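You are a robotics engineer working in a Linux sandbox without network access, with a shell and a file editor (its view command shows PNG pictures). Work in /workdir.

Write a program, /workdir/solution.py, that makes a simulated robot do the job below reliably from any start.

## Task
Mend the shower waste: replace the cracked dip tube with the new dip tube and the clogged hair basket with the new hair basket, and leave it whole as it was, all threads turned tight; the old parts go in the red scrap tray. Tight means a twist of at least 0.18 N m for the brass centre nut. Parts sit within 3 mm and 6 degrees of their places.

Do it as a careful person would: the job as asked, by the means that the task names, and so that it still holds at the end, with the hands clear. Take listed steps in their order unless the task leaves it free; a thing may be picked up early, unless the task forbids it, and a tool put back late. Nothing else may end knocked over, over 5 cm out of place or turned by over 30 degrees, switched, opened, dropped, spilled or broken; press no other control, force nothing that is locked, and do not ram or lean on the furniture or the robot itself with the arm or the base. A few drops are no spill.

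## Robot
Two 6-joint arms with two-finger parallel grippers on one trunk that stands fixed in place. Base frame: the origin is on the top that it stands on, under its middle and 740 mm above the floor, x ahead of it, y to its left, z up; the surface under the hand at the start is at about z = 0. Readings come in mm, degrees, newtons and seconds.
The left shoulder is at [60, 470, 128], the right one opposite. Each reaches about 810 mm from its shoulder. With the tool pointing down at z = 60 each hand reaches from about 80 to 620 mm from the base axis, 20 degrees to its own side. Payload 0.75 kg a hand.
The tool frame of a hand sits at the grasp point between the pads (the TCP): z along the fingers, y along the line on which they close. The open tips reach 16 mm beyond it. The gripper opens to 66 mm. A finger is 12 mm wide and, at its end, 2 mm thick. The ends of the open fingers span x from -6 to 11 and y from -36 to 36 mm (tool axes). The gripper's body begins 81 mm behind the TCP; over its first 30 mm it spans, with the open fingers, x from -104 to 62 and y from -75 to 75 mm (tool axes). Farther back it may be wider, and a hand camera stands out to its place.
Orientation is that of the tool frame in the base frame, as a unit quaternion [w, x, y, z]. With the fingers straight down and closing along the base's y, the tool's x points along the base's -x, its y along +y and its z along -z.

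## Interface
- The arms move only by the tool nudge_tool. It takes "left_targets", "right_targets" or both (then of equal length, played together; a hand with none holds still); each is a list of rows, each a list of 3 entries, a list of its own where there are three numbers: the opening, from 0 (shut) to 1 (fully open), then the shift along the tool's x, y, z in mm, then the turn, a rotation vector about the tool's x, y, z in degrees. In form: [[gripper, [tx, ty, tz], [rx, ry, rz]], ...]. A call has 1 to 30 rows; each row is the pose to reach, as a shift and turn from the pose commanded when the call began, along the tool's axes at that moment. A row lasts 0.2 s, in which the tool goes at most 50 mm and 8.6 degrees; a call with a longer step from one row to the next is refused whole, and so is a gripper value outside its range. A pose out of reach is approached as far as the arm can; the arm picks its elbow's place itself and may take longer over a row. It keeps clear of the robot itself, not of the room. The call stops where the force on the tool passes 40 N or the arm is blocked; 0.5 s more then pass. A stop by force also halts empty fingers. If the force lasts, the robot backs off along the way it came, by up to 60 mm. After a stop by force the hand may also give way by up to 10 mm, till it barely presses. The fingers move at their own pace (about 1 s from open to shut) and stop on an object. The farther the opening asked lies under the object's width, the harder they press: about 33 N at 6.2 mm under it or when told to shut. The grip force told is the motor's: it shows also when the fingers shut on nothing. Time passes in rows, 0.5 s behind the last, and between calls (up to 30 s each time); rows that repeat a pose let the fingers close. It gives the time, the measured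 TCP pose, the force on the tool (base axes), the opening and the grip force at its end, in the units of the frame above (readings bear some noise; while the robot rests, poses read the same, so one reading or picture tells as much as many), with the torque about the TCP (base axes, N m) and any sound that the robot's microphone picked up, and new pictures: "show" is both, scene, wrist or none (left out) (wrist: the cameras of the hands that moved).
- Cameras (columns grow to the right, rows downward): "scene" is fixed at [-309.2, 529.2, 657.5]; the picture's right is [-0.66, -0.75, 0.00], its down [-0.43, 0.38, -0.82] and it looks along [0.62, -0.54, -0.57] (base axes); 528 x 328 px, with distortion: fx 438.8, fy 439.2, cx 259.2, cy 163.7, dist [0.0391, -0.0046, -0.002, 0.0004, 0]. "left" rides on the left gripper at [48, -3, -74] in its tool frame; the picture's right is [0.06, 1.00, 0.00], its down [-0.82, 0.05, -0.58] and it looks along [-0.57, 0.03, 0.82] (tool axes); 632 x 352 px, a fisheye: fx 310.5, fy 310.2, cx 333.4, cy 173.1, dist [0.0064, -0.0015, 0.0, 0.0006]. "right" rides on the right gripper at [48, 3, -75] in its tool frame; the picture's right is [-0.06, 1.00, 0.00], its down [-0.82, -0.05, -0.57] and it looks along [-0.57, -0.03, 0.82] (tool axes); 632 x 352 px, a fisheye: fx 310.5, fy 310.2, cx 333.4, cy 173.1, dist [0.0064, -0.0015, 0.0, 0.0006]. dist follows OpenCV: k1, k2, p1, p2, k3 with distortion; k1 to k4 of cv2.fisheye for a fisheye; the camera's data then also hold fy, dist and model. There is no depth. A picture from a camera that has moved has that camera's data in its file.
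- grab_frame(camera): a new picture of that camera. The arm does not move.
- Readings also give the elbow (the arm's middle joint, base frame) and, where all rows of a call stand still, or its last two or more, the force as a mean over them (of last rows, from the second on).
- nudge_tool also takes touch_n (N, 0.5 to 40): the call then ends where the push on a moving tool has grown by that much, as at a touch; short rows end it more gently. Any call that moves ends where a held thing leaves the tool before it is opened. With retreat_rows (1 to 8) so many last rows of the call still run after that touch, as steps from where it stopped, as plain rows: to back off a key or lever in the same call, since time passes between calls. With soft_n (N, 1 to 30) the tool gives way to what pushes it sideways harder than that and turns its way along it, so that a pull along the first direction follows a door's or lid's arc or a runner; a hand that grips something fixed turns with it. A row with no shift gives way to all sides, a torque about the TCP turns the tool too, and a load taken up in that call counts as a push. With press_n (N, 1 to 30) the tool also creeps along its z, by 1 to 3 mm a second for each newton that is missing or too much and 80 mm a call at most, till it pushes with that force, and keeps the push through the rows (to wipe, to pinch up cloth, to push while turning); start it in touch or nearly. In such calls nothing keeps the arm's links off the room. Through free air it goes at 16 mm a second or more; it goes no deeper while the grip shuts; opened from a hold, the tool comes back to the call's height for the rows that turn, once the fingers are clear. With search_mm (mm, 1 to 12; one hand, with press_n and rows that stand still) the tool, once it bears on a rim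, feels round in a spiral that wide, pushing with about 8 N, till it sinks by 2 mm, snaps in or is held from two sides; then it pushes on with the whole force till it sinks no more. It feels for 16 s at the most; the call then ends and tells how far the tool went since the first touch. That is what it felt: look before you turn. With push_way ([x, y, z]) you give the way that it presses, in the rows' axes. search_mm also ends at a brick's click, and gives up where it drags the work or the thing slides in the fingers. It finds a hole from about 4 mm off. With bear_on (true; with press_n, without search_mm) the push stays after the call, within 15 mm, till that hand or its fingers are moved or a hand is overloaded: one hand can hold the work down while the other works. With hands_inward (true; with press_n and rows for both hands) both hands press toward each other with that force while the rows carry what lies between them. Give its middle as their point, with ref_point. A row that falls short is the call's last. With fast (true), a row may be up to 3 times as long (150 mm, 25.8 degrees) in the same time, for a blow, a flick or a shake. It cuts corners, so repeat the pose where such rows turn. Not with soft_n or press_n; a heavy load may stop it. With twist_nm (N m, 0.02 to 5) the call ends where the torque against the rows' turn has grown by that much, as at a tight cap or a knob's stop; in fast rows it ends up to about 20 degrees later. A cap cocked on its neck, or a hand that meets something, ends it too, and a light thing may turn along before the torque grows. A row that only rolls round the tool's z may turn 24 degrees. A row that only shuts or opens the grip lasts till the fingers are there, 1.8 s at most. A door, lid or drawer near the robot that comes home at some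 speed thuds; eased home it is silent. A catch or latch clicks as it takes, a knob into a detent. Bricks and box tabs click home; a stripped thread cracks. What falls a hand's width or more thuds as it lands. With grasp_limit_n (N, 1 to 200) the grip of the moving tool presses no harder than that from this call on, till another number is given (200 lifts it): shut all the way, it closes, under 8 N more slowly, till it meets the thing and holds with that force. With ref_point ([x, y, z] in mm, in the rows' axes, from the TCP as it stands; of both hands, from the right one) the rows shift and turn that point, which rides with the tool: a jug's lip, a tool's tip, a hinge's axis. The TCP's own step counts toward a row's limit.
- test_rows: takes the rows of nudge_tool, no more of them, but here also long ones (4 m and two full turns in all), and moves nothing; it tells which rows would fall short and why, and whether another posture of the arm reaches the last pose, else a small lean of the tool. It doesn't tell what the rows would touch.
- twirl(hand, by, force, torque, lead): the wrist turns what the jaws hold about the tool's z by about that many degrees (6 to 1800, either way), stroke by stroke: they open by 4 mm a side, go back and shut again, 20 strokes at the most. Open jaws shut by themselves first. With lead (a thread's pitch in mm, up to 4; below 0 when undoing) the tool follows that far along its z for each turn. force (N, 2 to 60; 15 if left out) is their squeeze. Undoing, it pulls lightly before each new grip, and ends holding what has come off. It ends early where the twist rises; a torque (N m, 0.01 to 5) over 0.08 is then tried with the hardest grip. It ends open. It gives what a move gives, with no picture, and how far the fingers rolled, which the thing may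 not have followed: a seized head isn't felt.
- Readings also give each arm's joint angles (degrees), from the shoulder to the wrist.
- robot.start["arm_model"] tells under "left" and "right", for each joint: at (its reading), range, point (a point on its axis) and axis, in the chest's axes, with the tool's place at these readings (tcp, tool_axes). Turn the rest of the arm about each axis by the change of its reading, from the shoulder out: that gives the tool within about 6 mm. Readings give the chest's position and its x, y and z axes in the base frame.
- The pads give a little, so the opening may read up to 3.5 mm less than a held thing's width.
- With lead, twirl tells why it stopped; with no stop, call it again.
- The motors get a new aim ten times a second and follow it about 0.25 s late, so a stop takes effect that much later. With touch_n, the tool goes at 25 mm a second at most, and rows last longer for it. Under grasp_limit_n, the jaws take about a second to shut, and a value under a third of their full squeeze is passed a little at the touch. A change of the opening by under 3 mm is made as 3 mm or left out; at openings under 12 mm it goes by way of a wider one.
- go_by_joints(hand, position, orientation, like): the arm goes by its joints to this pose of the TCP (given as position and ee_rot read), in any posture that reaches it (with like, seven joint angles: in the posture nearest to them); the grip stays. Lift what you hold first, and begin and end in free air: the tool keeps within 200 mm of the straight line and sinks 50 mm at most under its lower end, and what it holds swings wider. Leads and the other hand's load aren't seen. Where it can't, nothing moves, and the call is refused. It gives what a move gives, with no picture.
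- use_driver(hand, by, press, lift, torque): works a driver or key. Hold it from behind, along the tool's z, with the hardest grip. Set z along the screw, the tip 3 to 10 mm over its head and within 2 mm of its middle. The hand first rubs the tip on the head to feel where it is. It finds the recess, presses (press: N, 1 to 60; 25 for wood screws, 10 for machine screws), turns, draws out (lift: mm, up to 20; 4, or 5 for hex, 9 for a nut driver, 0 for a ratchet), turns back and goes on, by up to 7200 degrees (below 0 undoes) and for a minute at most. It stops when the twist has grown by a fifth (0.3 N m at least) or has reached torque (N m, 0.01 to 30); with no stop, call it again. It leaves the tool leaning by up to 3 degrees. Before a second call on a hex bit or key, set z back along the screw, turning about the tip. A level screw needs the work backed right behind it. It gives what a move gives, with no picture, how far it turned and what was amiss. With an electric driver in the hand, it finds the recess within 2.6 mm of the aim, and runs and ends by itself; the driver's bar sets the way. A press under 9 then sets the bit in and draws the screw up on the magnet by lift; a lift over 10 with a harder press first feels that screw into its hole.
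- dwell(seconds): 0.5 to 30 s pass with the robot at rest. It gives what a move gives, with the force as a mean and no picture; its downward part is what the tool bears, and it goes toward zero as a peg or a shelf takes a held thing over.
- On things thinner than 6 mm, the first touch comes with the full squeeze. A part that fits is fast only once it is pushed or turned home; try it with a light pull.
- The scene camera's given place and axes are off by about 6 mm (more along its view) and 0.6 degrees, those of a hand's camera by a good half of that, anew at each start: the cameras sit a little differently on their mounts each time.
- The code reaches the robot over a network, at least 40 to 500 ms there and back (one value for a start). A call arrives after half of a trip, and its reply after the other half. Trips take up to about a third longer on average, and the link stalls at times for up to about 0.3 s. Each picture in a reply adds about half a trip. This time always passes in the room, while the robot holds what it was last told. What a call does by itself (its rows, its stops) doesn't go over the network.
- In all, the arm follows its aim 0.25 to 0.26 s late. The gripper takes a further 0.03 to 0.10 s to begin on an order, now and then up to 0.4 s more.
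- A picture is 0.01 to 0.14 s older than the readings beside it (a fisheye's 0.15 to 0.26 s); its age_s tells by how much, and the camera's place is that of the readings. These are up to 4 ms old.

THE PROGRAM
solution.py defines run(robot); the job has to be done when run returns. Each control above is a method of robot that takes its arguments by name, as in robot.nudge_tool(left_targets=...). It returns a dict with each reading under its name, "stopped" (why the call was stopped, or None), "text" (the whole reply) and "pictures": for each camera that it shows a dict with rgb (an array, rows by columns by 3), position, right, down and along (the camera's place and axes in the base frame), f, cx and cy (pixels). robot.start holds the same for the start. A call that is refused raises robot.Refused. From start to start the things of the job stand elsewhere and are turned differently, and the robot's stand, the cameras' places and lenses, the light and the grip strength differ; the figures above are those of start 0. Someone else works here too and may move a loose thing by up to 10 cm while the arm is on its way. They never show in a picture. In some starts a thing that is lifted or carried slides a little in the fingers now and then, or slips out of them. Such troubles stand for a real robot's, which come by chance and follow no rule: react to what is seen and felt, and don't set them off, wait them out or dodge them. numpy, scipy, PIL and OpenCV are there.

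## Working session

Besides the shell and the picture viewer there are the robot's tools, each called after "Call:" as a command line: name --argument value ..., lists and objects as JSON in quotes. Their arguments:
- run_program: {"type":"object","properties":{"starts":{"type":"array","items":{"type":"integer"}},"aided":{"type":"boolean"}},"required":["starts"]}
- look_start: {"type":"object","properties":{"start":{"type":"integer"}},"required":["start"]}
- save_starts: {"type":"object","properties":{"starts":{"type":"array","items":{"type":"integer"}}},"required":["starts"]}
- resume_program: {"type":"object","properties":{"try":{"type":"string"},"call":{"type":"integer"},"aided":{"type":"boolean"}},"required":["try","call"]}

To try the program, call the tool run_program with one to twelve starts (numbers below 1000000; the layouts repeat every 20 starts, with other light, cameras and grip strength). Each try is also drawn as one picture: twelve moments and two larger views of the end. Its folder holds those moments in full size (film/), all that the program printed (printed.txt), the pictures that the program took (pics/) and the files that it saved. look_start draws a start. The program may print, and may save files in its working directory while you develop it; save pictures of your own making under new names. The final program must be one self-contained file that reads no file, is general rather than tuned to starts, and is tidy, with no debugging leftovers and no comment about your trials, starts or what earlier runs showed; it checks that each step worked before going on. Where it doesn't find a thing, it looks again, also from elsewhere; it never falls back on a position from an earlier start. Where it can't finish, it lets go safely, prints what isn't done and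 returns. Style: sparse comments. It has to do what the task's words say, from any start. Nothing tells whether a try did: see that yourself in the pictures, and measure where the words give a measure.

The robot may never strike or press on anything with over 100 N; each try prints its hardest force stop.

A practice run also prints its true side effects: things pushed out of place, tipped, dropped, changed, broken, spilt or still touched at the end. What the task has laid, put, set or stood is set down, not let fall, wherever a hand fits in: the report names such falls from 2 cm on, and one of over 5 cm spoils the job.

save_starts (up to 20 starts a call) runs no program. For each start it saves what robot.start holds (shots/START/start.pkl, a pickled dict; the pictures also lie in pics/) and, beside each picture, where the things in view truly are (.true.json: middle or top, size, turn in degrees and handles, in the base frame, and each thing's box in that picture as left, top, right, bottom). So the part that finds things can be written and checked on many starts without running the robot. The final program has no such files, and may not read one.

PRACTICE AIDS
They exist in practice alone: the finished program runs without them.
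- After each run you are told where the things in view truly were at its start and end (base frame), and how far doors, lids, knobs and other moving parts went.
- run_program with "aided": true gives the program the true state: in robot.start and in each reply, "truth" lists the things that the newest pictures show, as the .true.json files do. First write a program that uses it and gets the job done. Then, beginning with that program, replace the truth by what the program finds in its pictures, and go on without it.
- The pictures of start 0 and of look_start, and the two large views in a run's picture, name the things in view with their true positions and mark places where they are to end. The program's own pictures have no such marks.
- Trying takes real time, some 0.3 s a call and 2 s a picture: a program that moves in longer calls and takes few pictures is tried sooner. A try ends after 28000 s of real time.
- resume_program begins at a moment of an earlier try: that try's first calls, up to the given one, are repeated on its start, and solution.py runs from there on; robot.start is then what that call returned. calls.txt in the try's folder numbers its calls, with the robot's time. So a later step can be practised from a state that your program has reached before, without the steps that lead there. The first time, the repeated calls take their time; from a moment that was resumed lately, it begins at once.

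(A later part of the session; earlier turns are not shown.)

```bash
cd /workdir && sed -n 1,430p src/d_job.py
```

```text
DEBUG = None #D
class Thing:
    """Something round to look for."""

    def __init__(self, name, shape, tint=None):
        self.name, self.shape, self.tint, self.pose = name, shape, tint, None

    def middle(self):
        return self.pose.at(self.shape.height / 2)

    def top(self):
        return np.r_[self.middle()[:2], self.shape.extent(self.pose)[1]]

    def seen_in(self, view, prior, spread, depth=5.0, lean=3.0, others=(), least=0.4):
        pose = view.fit(self.shape.all_round() if prior.tipped else self.shape, prior, spread, depth, lean, others)
        return pose if view.merit(self, pose) > least and angle(pose.axis, prior.axis) < 12 + lean else None


class Pinch:
    """How the fingers take a part: how far above its foot their tips come, their opening on it and on their way to it,
    and how far beside its axis they shut."""

    def __init__(self, tips, width, opening=66, aside=0):
        self.tips, self.width, self.opening, self.aside = tips, width, opening, aside


class Part(Thing):
    """A part of the waste.

    seat, entry: the height of its foot in the waste when it is home, and when it first meets the waste
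    pinches: from its top's side and from its foot's side; steepest: the most that the fingers may tilt
    """

    def __init__(self, name, shape, seat, entry, pinches, tint=None, steepest=57):
        super().__init__(name, shape, tint)
        self.seat, self.entry, self.pinches, self.steepest = seat, entry, pinches, steepest
        self.snags, self.misses, self.fallen = [], [], False

    def made_out(self, views, middle, others):
        """The pose, any way up, that suits all these views best, and its merit."""
        shape, best = self.shape.all_round(), (0.0, None)
        for guess in [guess for view in views for guess in view.guesses(self, middle, 22, 40, others)[:3]]:
            fits = [view.fit(shape, guess, 4, 5, 8, others) for view in views]
            merits = [view.merit(self, fit) * view.bare(shape, fit, others) for view, fit in zip(views, fits)]
            k = np.argmax(merits)
            if self.shape is NUT and sum(view.support(BOSS, fit) - view.support(BOSS, Pose(fit.at(17), -fit.axis))
                                         for view, fit in zip(views, fits)) < 0:
                fits[k] = Pose(fits[k].at(17), -fits[k].axis)
            best = max(best, (np.mean(merits), fits[k]), key=lambda entry: entry[0])
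            if DEBUG is not None: DEBUG.append((np.mean(merits), fits[k], merits)) #D
        return best

    def pinch(self, tilt):
        return self.pinches[int(np.cos(np.radians(tilt)) < 0)]

    def grasp(self, pose, yaw, tilt):
        """The tool's pose for a grip; yaw and tilt are taken in the part's own axes."""
        axes, pinch = swing(UP, pose.axis) @ down(yaw, tilt), self.pinch(tilt)
        sin, cos = np.sin(np.radians(tilt)), np.cos(np.radians(tilt))
        height = pinch.tips + np.copysign(6.1 * sin, cos) + 5.6 * cos
        return pose.at(height) - axes @ [0.3 if pinch.width < 30 else 2.5, pinch.aside, 11], axes

    @lru_cache(maxsize=None)
    def lean(self, tilt):
        """The least lean at which the part can be set down from a grip of this tilt."""
        for lean in sorted(range(-175, 180, 5), key=abs):
            pose = leaning(0, lean)
            position, axes = self.grasp(pose, 0, tilt)
            if upheld(position - self.shape.extent(pose)[0] * UP, axes, self.steepest):
                return lean
        return 180


SURVEY = [(250, 110, 0), (140, 130, 0), (170, 280, 0), (70, 290, -85)]
LOOKOUTS = [(0, 0), (90, 180), (90, 90), (90, -90), (180, 135), (180, -135), (180, 45), (180, -45), (330, -135), (330, 135)]
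HOME = np.array([150.0, 320.0, 220.0])
TIP = np.array([3.4, 0.0, 16.6])
CLEAR = 118.0  # height above everything on the table
STROKE, LOOSE = 200.0, 84.0  # degrees of one turn of the wrist; the nut's height at the thread's start
AJAR = 0.58
FEEL = [np.zeros(3)] * 3 + [r * heading(a) for r in (1.2, 2.2) for a in (0, 180, 90, 270)]


class Job:
    def __init__(self, robot):
        self.arms = self.left, self.right = Arm(robot, 'left'), Arm(robot, 'right')
        self.cover = Part('cover', COVER, 67, 74.5, [Pinch(34, 22.6, 42.6), Pinch(6.5, 3, 15, 47.5)])
        self.nut = Part('nut', NUT, 76, 89, [Pinch(2.5, 25.5, 37.5), Pinch(12, 25.5, 37.5)], (0.05, 0.52))
        self.old_basket = Part('clogged basket', OLD_BASKET, 45, 89, [Pinch(23.5, 47.5), Pinch(28, 47.5)], (0.08, 0.29), 32)
        self.old_tube = Part('cracked tube', TUBE, 18, 40.5, [Pinch(38.5, 47.5), Pinch(20, 47.5)], (0.03, 0.33), 32)
        self.new_tube = Part('new tube', TUBE, 18, 40.5, [Pinch(38.5, 47.5), Pinch(20, 47.5)], (0.0, 0.04))
        self.new_basket = Part('new basket', BASKET, 45, 89, [Pinch(22, 47), Pinch(28, 47)], (-0.3, -0.1))
        self.waste = Thing('waste', SHUT)
        self.stack = [self.old_tube, self.old_basket, self.nut, self.cover]
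        self.parts = self.stack + [self.new_tube, self.new_basket]
        self.tray = self.room = self.worker = self.helper = None
        self.surveys, self.filled = 0, None

    def restack(self, stack):
        self.stack, self.waste.shape = stack, BODY
        for part in stack:
            self.waste.shape = self.waste.shape.carrying(part.shape, part.seat, part is self.cover)

    def unstack(self, part):
        self.restack([other for other in self.stack if other is not part])

    def loose(self, but):
        return [part for part in self.parts if part is not but and part not in self.stack]

    def could_lie(self, part, pose):
        """False for a pose in mid-air or in the place of another part."""
        middle, radius = pose.at(part.shape.height / 2), part.shape.radius
        highest = 100 if self.waste.pose.offset(middle)[0] < BODY.radius + radius else 55
        return part.shape.extent(pose)[0] < highest and all(
            norm(middle - other.middle()) > min(radius, other.shape.radius) - 22 for other in self.loose(part))

    # ---- getting about and looking

    def travel(self, arm, position, axes, grip=None):
        """Goes to a pose by way of a safe height; False if it is out of reach."""
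        height = CLEAR + (norm(arm.hold.foot) - 12 if arm.load else 22)
        legs = [(position, axes, grip)]
        if norm((position - arm.position)[:2]) > 30 or angle(arm.axes[:, 0], axes[:, 0]) > 30:
            if position[2] < height - 8:
                legs.insert(0, (np.r_[position[:2], height], axes, grip))
            if arm.position[2] < height - 8:
                legs.insert(0, (np.r_[arm.position[:2], height], arm.axes, None))
        for leg in legs:
            if arm.move(*leg)['stopped']:
                return False
        if norm(arm.position - position) > 12:
            arm.move(position, axes)
        return norm(arm.position - position) < 15

    def withdraw(self, arm):
        if norm(arm.position - HOME * [1, arm.side, 1]) > 30:
            self.travel(arm, HOME * [1, arm.side, 1], down(-40 * arm.side), 1.0)

    def use(self, arm):
        self.withdraw(self.left if arm is self.right else self.right)
        return arm

    def peek(self, arm, point, yaw, gap=45.0):
        """A picture with the point between the open fingers, gap ahead of them."""
        tilt = arm.slant(point + gap * UP - 20 * heading(arm.toward(point)))
        axes = down(arm.toward(point), tilt) if tilt > 12 else turn(-tilt * heading(arm.toward(point) + 90)) @ down(yaw)
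        self.travel(arm, point + axes @ [gap / 3, 0, -gap], axes, 1.0)
        return arm.look()

    def examine(self, arm, part, middle):
        """Measures from three sides how a part lies; gives the merit and the pose."""
        gap = max(55 + part.shape.radius / 2, 135 - middle[2] if self.waste.pose.offset(middle)[0] < 160 else 0)
        views = [self.peek(arm, middle, arm.toward(middle) + swivel, gap) for swivel in (-55, 55, 0)]
        merit, pose = part.made_out(views, middle, [(self.waste.shape, self.waste.pose)])
        print('examined', round(merit, 2), pose and (pose.at(part.shape.height / 2), round(angle(pose.axis, UP)))); tr(arm, TRUE[part.name]) #D
        return (merit, pose) if pose and self.could_lie(part, pose) else (0.0, None)

    def search(self, arm, thing, best=(0.0, None)):
        """Looks for a thing from high up, at several places round where it last was."""
        last, others = np.r_[thing.pose.foot[:2], 50], [(self.waste.shape, self.waste.pose)]
        way, tried = arm.toward(last), [best[1].at(thing.shape.height / 2)] if best[1] else []
        for k, (radius, aside) in enumerate(LOOKOUTS):
            point = last + radius * heading(way + aside)
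            point[0] = np.clip(point[0], 150 - abs(point[1]) / 1.2, 400)
            view = self.peek(arm, point, way, 180)
            if thing is self.cover and self.nut.seen_in(view, self.waste.pose.raised(self.nut.seat), 10, least=0.25):
                view.hide(BODY, self.waste.pose)  # the open waste looks much like the cover
            guesses = [view.fit(thing.shape, Pose(point - 48 * UP), 170, 8, 4)]
            if thing is self.waste:
                if view.merit(thing, guesses[0]) > 0.5:
                    return Pose(guesses[0].foot)
                continue
            if view.merit(thing, guesses[0]) < 0.58:
                guesses += view.guesses(thing, point, 150, 45, others)[:5]
            guesses.sort(key=lambda pose: -view.merit(thing, pose))
            for guess in guesses:
                middle = guess.at(thing.shape.height / 2)
                if view.merit(thing, guess) > 0.35 and len(tried) < 2 * k + 2 and all(norm(middle - p) > 25 for p in tried):
                    tried.append(middle)
                    best = max(best, self.examine(arm, thing, middle), key=lambda entry: entry[0])
                if best[0] > max(0.42, 0.56 - 0.04 * k):
                    return best[1]
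        raise Trouble(f'the {thing.name} was not found')

    def find(self, arm, thing, yaw):
        """Brings the hand over a thing and measures where it is."""
        for _ in range(4):
            view, last = self.peek(arm, thing.top(), yaw), thing.pose
            flat = thing in (self.waste, self.nut, self.cover)
            pose = thing.seen_in(view, last if last.tipped else Pose(last.foot), 25, 3, 0.5 if flat else 3)
            thing.pose = pose or self.search(arm, thing)
            if pose and norm(pose.foot - last.foot) < 18:
                return view
        raise Trouble(f'the {thing.name} was not seen clearly')

    def seated(self, view, part, height):
        """The part's height in the waste, if it stands there upright at about this height."""
        waste = self.waste.pose
        pose = part.seen_in(view, waste.raised(height), 4, 8, 4, [(BODY, waste)], 0.3)
        if pose and waste.offset(pose.at(part.shape.height))[0] < 2.5 and angle(pose.axis, waste.axis) < 5:
            return waste.offset(pose.foot)[1]
        return None

    def locate(self, arm, part):
        """Finds out where a part went that got away. On the waste's axis, the nut or the cover may be fast."""
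        self.unstack(part)
        self.release(arm)
        part.pose, part.fallen = self.search(arm, part), True
        if part in (self.nut, self.cover) and not part.pose.tipped and self.waste.pose.offset(part.pose.foot)[0] < 4:
            self.restack(self.stack + [part])

    def survey(self):
        shots, shift = [], min(40, 25 * self.surveys) * heading(150 * self.surveys)
        self.surveys += 1
        for arm in self.arms:
            for x, y, yaw in SURVEY:
                arm.move(shift + [x, y * arm.side, 250], down(yaw * arm.side))
                shots.append((arm, arm.look(), arm.joints))
        fits = [view.fit(SHUT, Pose([260, -20, 0]), 170, 15, 4) for _, view, _ in shots[0:2] + shots[4:6]]
        waste = max(fits, key=lambda p: p.score * min(1, p.seen / 0.7))
        if waste.score < 0.35:
            raise Retry('the waste was not found')
        for arm in self.arms:
            way = arm.toward(waste.foot)
            for swivel, least in ((0, 0), (-0.8 * way, 0), (0, 25)):
                tilt = max(least, arm.slant(waste.at(165) - 50 * heading(way)))
                axes = down(way, tilt) @ turn([0, 0, -swivel])
                arm.move(waste.at(100) + axes @ [35, 0, -75], axes)
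                shots.append((arm, arm.look(), arm.joints))
            self.withdraw(arm)
        sightings = []
        for arm, view, joints in shots:
            pose, (position, axes, _) = view.fit(SHUT, waste, 28, 15, 4), arm.kinematics(joints)
            if pose.score > 0.4 and pose.seen > 0.55:
                sightings.append((arm, joints, (pose.at(90) - position) @ axes, pose.axis @ axes))
        print('survey', round(waste.score, 2), [sum(s[0] is arm for s in sightings) for arm in self.arms]) #D
        if min(sum(arm is seer for seer, *_ in sightings) for arm in self.arms) < 3:
            raise Retry('the waste was not seen clearly')
        self.waste.pose = calibrate(self.arms, sightings)
        for arm, view, joints in shots:
            position, axes, _ = arm.kinematics(joints + arm.offsets)
            view.eye, view.axes = position + axes @ arm.eye, axes @ arm.gaze
        views = [view for _, view, _ in shots]
        self.tray = find_tray(views[4:8])
        if not self.tray:
            raise Retry('the red tray was not found')
        for part in (self.new_tube, self.new_basket):
            poses = [part.seen_in(view, Pose([280, 230, 5]), 170, least=0.5) for view in views[:3]]
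            part.pose = max(filter(None, poses), key=lambda p: p.score * p.seen, default=Pose([280, 230, 5]))
        self.worker, self.helper = sorted(self.arms, key=lambda arm: norm(self.waste.pose.foot - arm.shoulder))
        self.room = np.maximum(*[self.map_room(arm, shift) for arm in (self.helper, self.worker)])
        if np.isinf(self.parking(self.worker, self.cover).min()):
            raise Retry('no free place was found on the table')

    def map_room(self, arm, shift):
        views = []
        for x, tilt in ((-20, -20), (20, 0), (120, 0)):
            arm.move(shift + [x, 235 * arm.side, 250], down(0, tilt))
            views.append(arm.look())
        return find_room(views)

    # ---- handling

    def clearance(self, part, slope, position, axes, others=()):
        """How far the hand keeps from all but this part while its fingers open and shut."""
        pinch = part.pinch(slope)
        points = position + np.vstack([hand_points(width) for width in (pinch.opening, pinch.width + 6)]) @ axes.T
        others = [*others, (POST, Pose(0 * UP))] + [(thing.shape, thing.pose) for thing in [self.waste] + self.loose(part)]
        wall = (abs((points - self.tray[0]) @ turn(self.tray[1] * UP))[:, :2] - [118, 98]).max(1)
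        return min(np.maximum(abs(wall) - 6, points[:, 2] - 28).min(), *(shape.gap(pose, points) for shape, pose in others))

    def choose_grip(self, arm, part, yaw, tilt, others):
        """The yaw and tilt nearest to these that keep the hand clear and bring a tipped part most nearly upright."""
        floor, options = min(5, part.shape.extent(part.pose)[0]), []
        for way in (bearing(part.pose.axis) if part.pose.tipped else yaw) + np.arange(0, 360, 15):
            for slope in range(tilt - 180, tilt + 180, 5):
                position, axes = part.grasp(part.pose, way, slope)
                swivel = angle(axes[:, 1], heading(yaw + 90))
                if swivel < 165 and upheld(position, axes, max(tilt + 1, part.steepest)):
                    points = position + hand_points(part.pinch(slope).width + 4) @ axes.T
                    if part.shape.gap(part.pose, points) > 0.5 and points[:, 2].min() > floor:
                        cost = abs(slope - tilt) / 6 + angle(axes[:, 2], -UP) / 8 + abs(part.lean(slope)) / 6 + swivel / 100
                        cost += 10 * sum(norm(turn_of(axes @ missed.T)) < 40 for missed in part.misses)
                        room = self.clearance(part, slope, position, axes, others)
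                        options.append((cost - 2 * min(5, room) - 8 * min(1, room), way, slope))
        for cost, way, slope in sorted(options):
            if arm.manages(*part.grasp(part.pose, way, slope)):
                print('grip cost %.1f way %.0f slope %d lean %d tool %.0f room %.1f' % (cost, way - yaw, slope, part.lean(slope), angle(part.grasp(part.pose, way, slope)[1][:, 2], -UP), self.clearance(part, slope, *part.grasp(part.pose, way, slope), others))) #D
                return way, slope
        raise Retry(f'the {part.name} lies where it cannot be gripped')

    def take(self, arm, part, yaw, tilt=0):
        """Shuts the fingers on a part that was just seen."""
        pinch = part.pinch(tilt)
        for _ in range(3):
            position, axes = part.grasp(part.pose, yaw, tilt)
            above = position + max(22, part.top()[2] - position[2] + 28) * UP
            if not self.travel(arm, above, axes, pinch.opening / 66):
                break
            arm.settle(above, axes, 1.5, 4, 2)
            if not arm.lower(position, axes):
                part.snags += [Pose(arm.position + arm.axes @ (TIP + [0, side * arm.width / 2, 0])) for side in (1, -1)]
                break
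            arm.settle(position, axes, 1.0, 1.0, 3)
            pose = part.seen_in(arm.look(), part.pose, 6, 2, 1.5, least=0.3)
            if pose is None:
                break
            part.pose = Pose(pose.foot, part.pose.axis)
            miss = part.grasp(part.pose, yaw, tilt)[0] - arm.position
            if norm(miss[:2]) < 2.5 and abs(miss[2]) < 2:
                arm.keep(part.pose)
                arm.hold.foot[1] = pinch.aside
                arm.rest(0.0)
                if abs(arm.width - pinch.width) < 4:
                    arm.load, arm.slope, part.snags, part.misses = part, tilt, [], []
                    return
                break
        part.misses.append(axes)
        self.release(arm)
        raise Retry(f'the {part.name} could not be gripped')

    def pick_up(self, arm, part, yaw, tilt=0):
        """Lifts a loose part however it lies; False if the grip had to be a crooked one."""
        if len(part.misses) % 4 == 3:
            part.pose = self.search(arm, part, (0.5, part.pose))
        stand = self.find(arm, part, yaw).fit(STAND, Pose(part.pose.foot * [1, 1, 0]), 80, 1, 0.5)
        others = [(SNAG, snag) for snag in part.snags] + [(STAND, stand)] * (stand.score > 0.42)
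        tilt = max(tilt, arm.slant(part.pose.foot * [1, 1, 0] + (CLEAR + 40) * UP))
        way, slope = self.choose_grip(arm, part, yaw, tilt, others)
        self.take(arm, part, way, slope)
        arm.move(arm.position + 20 * UP)
        arm.move(arm.position + 30 * UP)
        return -10 <= slope - tilt <= 15

    def fetch(self, arm, part, yaw, tilt=0):
        """Gets a loose part upright into the fingers; a tipped one is first stood up on the table."""
        for _ in range(4):
            if self.pick_up(arm, part, yaw, tilt):
                return
            self.park(arm, yaw)
            merit, pose = self.examine(arm, part, part.middle())
            part.pose = pose if merit > 0.53 else self.search(arm, part, (merit, pose))
        raise Trouble(f'the {part.name} could not be stood up')

    def release(self, arm):
        arm.load, arm.slope = None, 0
        arm.move(force=0 * UP)
        arm.rest(arm.grip or min(1.0, (arm.width + 14) / 66))
        arm.move(arm.position - 35 * arm.axes[:, 2])

    def check_load(self, arm):
        """Measures how the part lies in the fingers."""
        view = arm.look()
        pose = arm.load.seen_in(view, arm.held(), 5, 4, 3, least=0.3) or arm.load.seen_in(view, arm.held(), 15, 15, 15, least=0.35)
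        if pose:
            arm.keep(pose)
        return view

    def see_waste(self, arm):
        """Measures the held part and the waste under it in one picture."""
        pose = self.waste.seen_in(self.check_load(arm), self.waste.pose, 10, 2, 0.5, [(arm.load.shape, arm.held())])
        self.waste.pose = Pose((pose or self.waste.pose).foot)
        return pose

    def lift_out(self, arm, part):
        """Draws the held part out of the waste; False if what lies under it comes along."""
        position, axes = arm.position, arm.axes
        arm.settle(position + 12 * UP, axes, 3, 2.5, 3)
        under, pose = (self.old_tube, self.waste.pose.raised(18)) if part is self.old_basket else (self.waste, self.waste.pose)
        seen = under.seen_in(self.check_load(arm), pose.raised(4), 8, 10, 4, [(part.shape, arm.held())])
        print('lift', arm.position - position, seen and seen.foot - pose.foot) #D
        if arm.position[2] < position[2] + 7 or seen and seen.foot[2] > pose.foot[2] + 5:
            arm.move(position, axes, force=-2 * UP)
            return False
        self.unstack(part)
        for height in range(25, int(part.entry - part.seat) + 30, 20):
            arm.move(position + height * UP, axes)
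        return True

    def set_down(self, arm, spot, yaw):
        """Lays the held part there; False if it meets something on the way down."""
        if not self.travel(arm, *arm.placing(spot + 60 * UP, yaw)):
            return False
        self.check_load(arm)
        if not arm.lower(*arm.placing(spot + 7 * UP, yaw)):
            arm.move(*arm.placing(spot + 80 * UP, yaw))
            return False
        arm.move(*arm.placing(spot, yaw), force=-3 * UP)
        pose = arm.held()
        arm.load.pose = pose if arm.load.lean(arm.slope) else Pose(np.r_[pose.foot[:2], spot[2]])
        self.release(arm)
        return True

    def parking(self, arm, part):
        """What it costs to stand the part on each cell; the bare table between the arm's foot and the post is best."""
        room = np.minimum(self.room, distance(self.waste.pose.foot) - BODY.radius)
        for other in self.loose(part):
            room = np.minimum(room, distance(other.middle()) - other.shape.radius)
        cost = distance(np.array([70, 200 * arm.side])) + 10 * np.maximum(0, max(part.shape.radius + 20, 45) - room)
        cost[(distance(0 * UP) < 150) | (abs(distance(arm.shoulder) - 350) > 125) | (room < part.shape.radius + 5)] = np.inf
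        return cost

    def park(self, arm, yaw):
        part, cost = arm.load, self.parking(arm, arm.load)
        while np.isfinite(cost.min()):
            spot = np.r_[CELLS.reshape(-1, 2)[cost.argmin()], 0]
            ways = [way for way in yaw + np.array([0, 40, -40, 80, -80])
                    if self.clearance(part, arm.slope, *arm.placing(spot, way)) > 5 and arm.manages(*arm.placing(spot, way))]
            print('spot', spot, self.room.flat[cost.argmin()], np.array(ways) - yaw) #D
            if ways and self.set_down(arm, spot, ways[0]):
                return
            cost[distance(spot) < (60 if ways else 25)] = np.inf
        raise Trouble(f'there is no room for the {part.name}')

    def waste_is_there(self, arm, yaw):
        """A wide part hides the waste from above, so it is then seen from the side."""
        part, waste = arm.load, self.waste.pose
        if part.shape.radius < 30:
            return self.travel(arm, *arm.placing(waste.at(CLEAR - 8), yaw)) and self.see_waste(arm)
        way = arm.toward(waste.foot)
        self.travel(arm, *arm.placing(waste.at(CLEAR) - 165 * heading(way), way + 95 * arm.side))
        view = self.check_load(arm)
        view.hide(part.shape, arm.held())
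        pose = self.waste.seen_in(view, waste, 14, 3, 0.5, least=0.22)
        print('sight', pose and (pose.foot - waste.foot, round(pose.score, 2), round(pose.seen, 2))) #D
        return pose and norm(pose.foot - waste.foot) < 12 and self.travel(arm, *arm.placing(waste.at(CLEAR - 8), yaw))

    def insert(self, arm, part, yaw):
```

```bash
cd /workdir && sed -n 430,762p src/d_job.py
```

```text
    def insert(self, arm, part, yaw):
        """Sets the held part into the waste; where it lands on the rim, it is lifted and tried again."""
        if self.waste_is_there(arm, yaw) and arm.lower(*arm.placing(self.waste.pose.at(max(part.entry + 14, 68)), yaw)):
            for shift in FEEL:
                for first in (True, False):
                    self.see_waste(arm)
                    waste = self.waste.pose
                    if first or norm((arm.held().foot - waste.foot - shift)[:2]) > 0.9:
                        arm.settle(*arm.placing(waste.at(part.entry + 4) + shift, yaw), 0.6, 1.5, 4)
                if waste.offset(arm.held().foot)[1] > part.entry + 10:
                    break
                arm.move(*arm.placing(waste.at(max(part.entry - 7, part.seat)) + shift, yaw))
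                print('peck', shift, '%.1f' % waste.offset(arm.held().foot)[1], arm.reply[arm.name + '_force']) #D
                if waste.offset(arm.held().foot)[1] < part.entry - 2.8:
                    return
                arm.move(*arm.placing(waste.at(part.entry + 7) + shift, yaw))
        self.park(arm, yaw)
        self.find(arm, self.waste, yaw)
        raise Retry(f'the {part.name} did not go in')

    def press_home(self, arm, height, yaw, forces):
        waste = self.waste.pose
        for step in np.arange(waste.offset(arm.held().foot)[1] - 15, height + 4, -15):
            arm.move(*arm.placing(waste.at(step), yaw))
        for force in forces:
            arm.move(*arm.placing(waste.at(height), yaw), force=-force * UP)
            print('press', force, '%.1f' % waste.offset(arm.held().foot)[1]) #D
            if waste.offset(arm.held().foot)[1] < height + 1.5:
                break

    def leave_seated(self, arm, part, yaw, within):
        self.release(arm)
        self.restack(self.stack + [part])
        part.pose = self.waste.pose.raised(part.seat)
        height = self.seated(self.find(arm, self.waste, yaw), part, part.seat)
        print(part.name, 'seated', height); tr(arm, 'new', 'cover', 'nut', 'body') #D
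        if height is None or height > part.seat + within:
            raise Lost(arm, part)

    # ---- the cover

    def hold_down(self, arm):
        """Sets the shut fingertips, coming in low, on the ledge between the cover and the flange's edge."""
        way = arm.toward(self.waste.pose.foot)
        inward, axes, radius = heading(way), down(way, 55) @ turn([0, 0, -90 * arm.side]), 58.5
        spot = self.waste.pose.at(100) - radius * inward
        arm.move(spot - 130 * inward + 106 * UP, down(way + 90 * arm.side), grip=1.0)
        arm.move(spot - 50 * axes[:, 2], axes)
        pose = self.waste.seen_in(arm.look(), self.waste.pose, 14, 6, 1.5, least=0.3)
        arm.rest(0.0)
        for _ in range(4 if pose else 0):
            spot = pose.at(75.5) - radius * inward - axes @ TIP
            arm.settle(spot + 7 * UP, axes, 0.8, 2.5, 4)
            arm.move(spot, axes, force=-2 * UP)
            pose = self.waste.seen_in(arm.look(), pose, 6, 3, 1.5, least=0.3) or pose
            beside, height = pose.offset(arm.position + arm.axes @ TIP)
            print('ledge %.1f %.1f' % (beside, height)) #D
            if 58.3 < beside < 61.2 and abs(height - 75) < 2.5:
                return arm.position, axes
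            radius += np.clip(59.7 - beside, -2, 2) * 0.7
            arm.move(spot + 8 * UP - 3 * inward, axes)
        raise Retry('the waste could not be held down')

    def let_up(self, arm):
        way = arm.toward(self.waste.pose.foot)
        arm.move(arm.position + 8 * UP - 45 * arm.axes[:, 2])
        arm.move(self.waste.pose.at(206) - 190 * heading(way), down(way + 90 * arm.side), grip=1.0)
        self.withdraw(arm)

    def cover_yaw(self):
        """The fingers close in line with the helper's, so that the waste cannot tip toward them."""
        return self.helper.toward(self.waste.pose.foot) + 70 * self.helper.side

    def pull_cover(self, arm, helper, yaw):
        part, ledge = self.cover, self.hold_down(helper)
        push = 0.25 * heading(helper.toward(self.waste.pose.foot)) - UP
        self.find(arm, self.waste, yaw)
        part.pose = self.waste.pose.raised(part.seat)
        self.take(arm, part, yaw)
        position, axes = arm.position, arm.axes
        for force in range(6, 36, 4):
            if force != 10:
                helper.move(*ledge, force=max(10, force - 4) * push)
            popped = 'pop' in arm.move(position, axes, force=force * UP)['text']
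            print('pull', force, arm.position - position, helper.position - ledge[0]) #D
            if popped or arm.position[2] > position[2] + 9:
                arm.move(position + 32 * UP, axes)
                break
            if helper.read(arm.reply) and helper.position[2] < ledge[0][2] - 5:
                break
        helper.read(arm.reply)
        if arm.position[2] < position[2] + 25 or norm(helper.position - ledge[0]) > 6:
            arm.move(position, axes, force=-2 * UP)
            self.release(arm)
            raise Retry('the cover did not come off')
        self.unstack(part)

    def open_cover(self):
        arm, yaw = self.use(self.worker), self.cover_yaw()
        if self.cover in self.stack:
            self.find(arm, self.waste, yaw)
            arm.move(arm.position + 30 * UP - 30 * heading(arm.toward(arm.position)))
            try:
                self.pull_cover(arm, self.helper, yaw)
            finally:
                self.let_up(self.helper)
        else:
            self.fetch(arm, self.cover, yaw)
        self.park(arm, yaw)

    def close_cover(self):
        arm, part, yaw = self.use(self.worker), self.cover, self.cover_yaw()
        self.find(arm, self.waste, yaw)
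        if part in self.stack:
            part.pose = self.waste.pose.raised(part.seat + 1)
            self.take(arm, part, yaw)
            self.unstack(part)
        else:
            self.fetch(arm, part, yaw)
            self.insert(arm, part, yaw)
        for force in range(4, 36, 5):
            heard = arm.move(*arm.placing(self.waste.pose.at(part.seat), yaw), force=-force * UP)['text']
            print('push', force, '%.1f' % self.waste.pose.offset(arm.held().foot)[1], arm.reply[arm.name + '_force']) #D
            if 'snap' in heard or arm.reply['stopped']:
                break
        self.leave_seated(arm, part, yaw, 1.5 if 'snap' in heard else 0.7)

    # ---- the nut

    def nut_yaw(self):
        return 0.35 * self.worker.toward(self.waste.pose.foot)

    def centre_on_nut(self, arm, height, yaw):
        """Measures the nut between the open fingers and corrects their place; gives its height, if it is seen."""
        view = arm.look()
        self.waste.pose = Pose((self.waste.seen_in(view, self.waste.pose, 6, 2, 0.5) or self.waste.pose).foot)
        seen = self.seated(view, self.nut, height)
        position, axes = self.nut.grasp(self.waste.pose.raised(max(self.nut.seat + 0.5, seen or height)), yaw, 0)
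        if norm(arm.position - position) > 1.5:
            arm.settle(position, axes, 1.0, 1.0, 4)
        return seen

    def grip_nut(self, arm, height, yaw, press):
        """Turns the open fingers to yaw, shuts them on the nut and bears down, so that the waste stays put."""
        arm.move(force=0 * UP)
        arm.roll(bearing(-arm.axes[:, 0]) - yaw, AJAR)
        seen = self.centre_on_nut(arm, height, yaw)
        arm.rest(0.0)
        arm.move(force=-press * UP)
        return seen

    def undo_nut(self):
        arm, part, yaw = self.use(self.worker), self.nut, self.nut_yaw()
        if part not in self.stack:
            self.fetch(arm, part, yaw)
            return self.park(arm, yaw)
        start = yaw - STROKE / 2
        height = self.seated(self.find(arm, self.waste, yaw), part, part.seat + 3) or part.seat
        self.travel(arm, *part.grasp(self.waste.pose.raised(height + 20), start, 0), AJAR)
        self.centre_on_nut(arm, height, start)
        self.grip_nut(arm, height, start, 12)
        arm.roll(-45, step=5)
        arm.move(force=0 * UP)
        arm.roll(45 - STROKE)
        for _ in range(9):
            arm.roll(STROKE, AJAR)
            height = min(LOOSE, height + 2)
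            height = self.centre_on_nut(arm, height, start) or height
            print('%.1f' % height, end=' ') #D
            arm.roll(-STROKE, 0.0)
            for _ in range(2):
                arm.roll(STROKE, AJAR)
                arm.roll(-STROKE, 0.0)
            if height > LOOSE - 1.2:
                arm.load = part
                arm.keep(self.waste.pose.raised(LOOSE))
                if self.lift_out(arm, part):
                    return self.park(arm, yaw)
                print('nut still on') #D
                arm.load = None
                arm.move(force=0 * UP)
        self.release(arm)
        raise Retry('the nut did not come off')

    def run_nut_down(self, arm, start):
        """Turns the nut until it meets its seat; gives the twist that the wrist reads while the nut runs free."""
        height, drags = LOOSE, []
        for stroke in range(20):
            height = self.grip_nut(arm, height - 0.6, start, 6) or height - 0.7
            near = height < self.nut.seat + 1.3
            print('%.1f' % height, end=' ') #D
            if stroke > 5 and height > LOOSE - 1.5:
                break
            if not arm.roll(STROKE, step=7 if near else 20, twist_nm=0.1 if near else 0.2)['stopped']:
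                drags.append(arm.twist())
            elif near:
                return np.median(drags)
        self.release(arm)
        raise Retry('the nut did not run down')

    def do_up_nut(self):
        arm, part, yaw = self.use(self.worker), self.nut, self.nut_yaw()
        if part in self.stack:
            self.undo_nut()
        self.fetch(arm, part, yaw)
        self.insert(arm, part, yaw)
        self.press_home(arm, LOOSE, yaw, (3,))
        arm.load = None
        self.restack(self.stack + [part])
        if angle(arm.axes[:, 2], -UP) > 3:
            arm.rest(AJAR)
            arm.move(*part.grasp(self.waste.pose.raised(LOOSE), yaw, 0))
        drag = self.run_nut_down(arm, yaw + STROKE / 2)
        for enough in (0.33, 0.3, 0.27, 0.24, 0.22):
            self.grip_nut(arm, part.seat, yaw + 20, 6)
            twists = [0]
            while len(twists) < 15 and min(twists[-2:]) < 0.33:
                arm.roll(3)
                twists.append(arm.twist() - drag)
            print('twists', np.round(np.array(twists) * 100).astype(int)) #D
            if np.convolve(twists, [0.5, 0.5]).max() >= enough:
                return self.release(arm)
        self.release(arm)
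        raise Trouble('the nut did not get tight')

    # ---- the tube and the basket

    def tray_place(self, part):
        """Where a part lies along and across the tray, or None if it does not lie in it."""
        place = ((part.middle() - self.tray[0]) @ turn(self.tray[1] * UP))[:2]
        return place if (abs(place) < [105, 85]).all() and part.shape.extent(part.pose)[0] < 12 else None

    def lay_in_tray(self, arm, part):
        places = np.array([(along, across) for across in (0, 35, -35) for along in (-50, 50)])
        if self.filled is not None:
            places = sorted(places, key=lambda place: -min(95, norm(place - self.filled)))
        for attempt in range(8):
            place = np.r_[places[attempt // 2], 0]
            spot = self.tray[0] + turn(self.tray[1] * UP) @ place
            yaw = arm.toward(spot)
            aside = 2.4 * part.shape.radius * (-1) ** attempt * heading(yaw - 90)
            self.travel(arm, *arm.placing(spot + (CLEAR + 12 * attempt) * UP + aside - 40 * heading(yaw), yaw))
            view = self.check_load(arm)
            view.hide(part.shape, arm.held())
            tray = find_tray([view], self.tray)
            print('tray', self.tray, tray) #D
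            if tray:
                self.tray, seen = tray, tray[0] + turn(tray[1] * UP) @ place
                if norm(seen - spot) < 25 and self.set_down(arm, seen, yaw):
                    return
        raise Trouble('no place was found in the tray')

    def scrap(self, part):
        arm = self.use(self.right)
        if part in self.stack:
            yaw = arm.toward(self.waste.pose.foot)
            self.find(arm, self.waste, yaw)
            part.pose = self.waste.pose.raised(part.seat)
            self.take(arm, part, yaw, arm.slant(self.waste.pose.at(CLEAR + 40)))
            if not self.lift_out(arm, part):
                self.release(arm)
                part.pinches[0].tips += 1
                raise Retry(f'the {part.name} is stuck')
        elif part.fallen or self.tray_place(part) is None:
            part.fallen = False
            self.pick_up(arm, part, arm.toward(part.pose.foot))
        if arm.load:
            self.lay_in_tray(arm, part)
        view = self.peek(arm, part.top(), arm.toward(part.pose.foot), 150)
        self.tray = find_tray([view], self.tray) or self.tray
        if not part.seen_in(view, part.pose, 15):
            part.pose = self.search(arm, part)
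        if self.tray_place(part) is None:
            raise Retry(f'the {part.name} is not in the tray')
        self.filled = self.tray_place(part)

    def fit_spare(self, part):
        arm = self.use(self.left)
        self.fetch(arm, part, arm.toward(part.pose.foot), arm.slant(self.waste.pose.at(CLEAR + 40)))
        yaw = arm.toward(self.waste.pose.foot)
        self.insert(arm, part, yaw)
        self.press_home(arm, part.seat, yaw, (3, 8, 14))
        self.leave_seated(arm, part, yaw, 4)

    # ---- the whole job

    def steps(self):
        return [('find the parts', self.survey),
                ('take off the cover', self.open_cover),
                ('undo the nut', self.undo_nut),
                ('scrap the clogged basket', lambda: self.scrap(self.old_basket)),
                ('scrap the cracked tube', lambda: self.scrap(self.old_tube)),
                ('fit the new tube', lambda: self.fit_spare(self.new_tube)),
                ('fit the new basket', lambda: self.fit_spare(self.new_basket)),
                ('tighten the nut', self.do_up_nut),
                ('put on the cover', self.close_cover)]

    def attempt(self, step):
        for _ in range(8):
            try:
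                return step()
            except Retry as retry:
                reason = str(retry)
            except Lost as lost:
                arm, part = lost.args
                reason = f'the {part.name} got away'
                self.locate(arm, part)
            print(f'Again: {reason}.')
        raise Trouble(reason)

    def leave(self):
        for arm in sorted(self.arms, key=lambda arm: arm.load is not None):
            with suppress(Trouble, Lost):
                if arm.load:
                    self.park(arm, bearing(-arm.axes[:, 0]))
            with suppress(Lost):
                if arm.load:
                    arm.lower(arm.position * [1, 1, 0], arm.axes)
            if not arm.grip:
                self.release(arm)
            self.withdraw(arm)


def run(robot):
    job = Job(robot)
    steps = job.steps()
    try:
        while steps:
            job.attempt(steps[0][1])
            steps.pop(0)
    except (Trouble, robot.Refused) as trouble:
        print(f'Stopped, as {trouble}. Not done: {", ".join(name for name, _ in steps)}.')
    job.leave()
```

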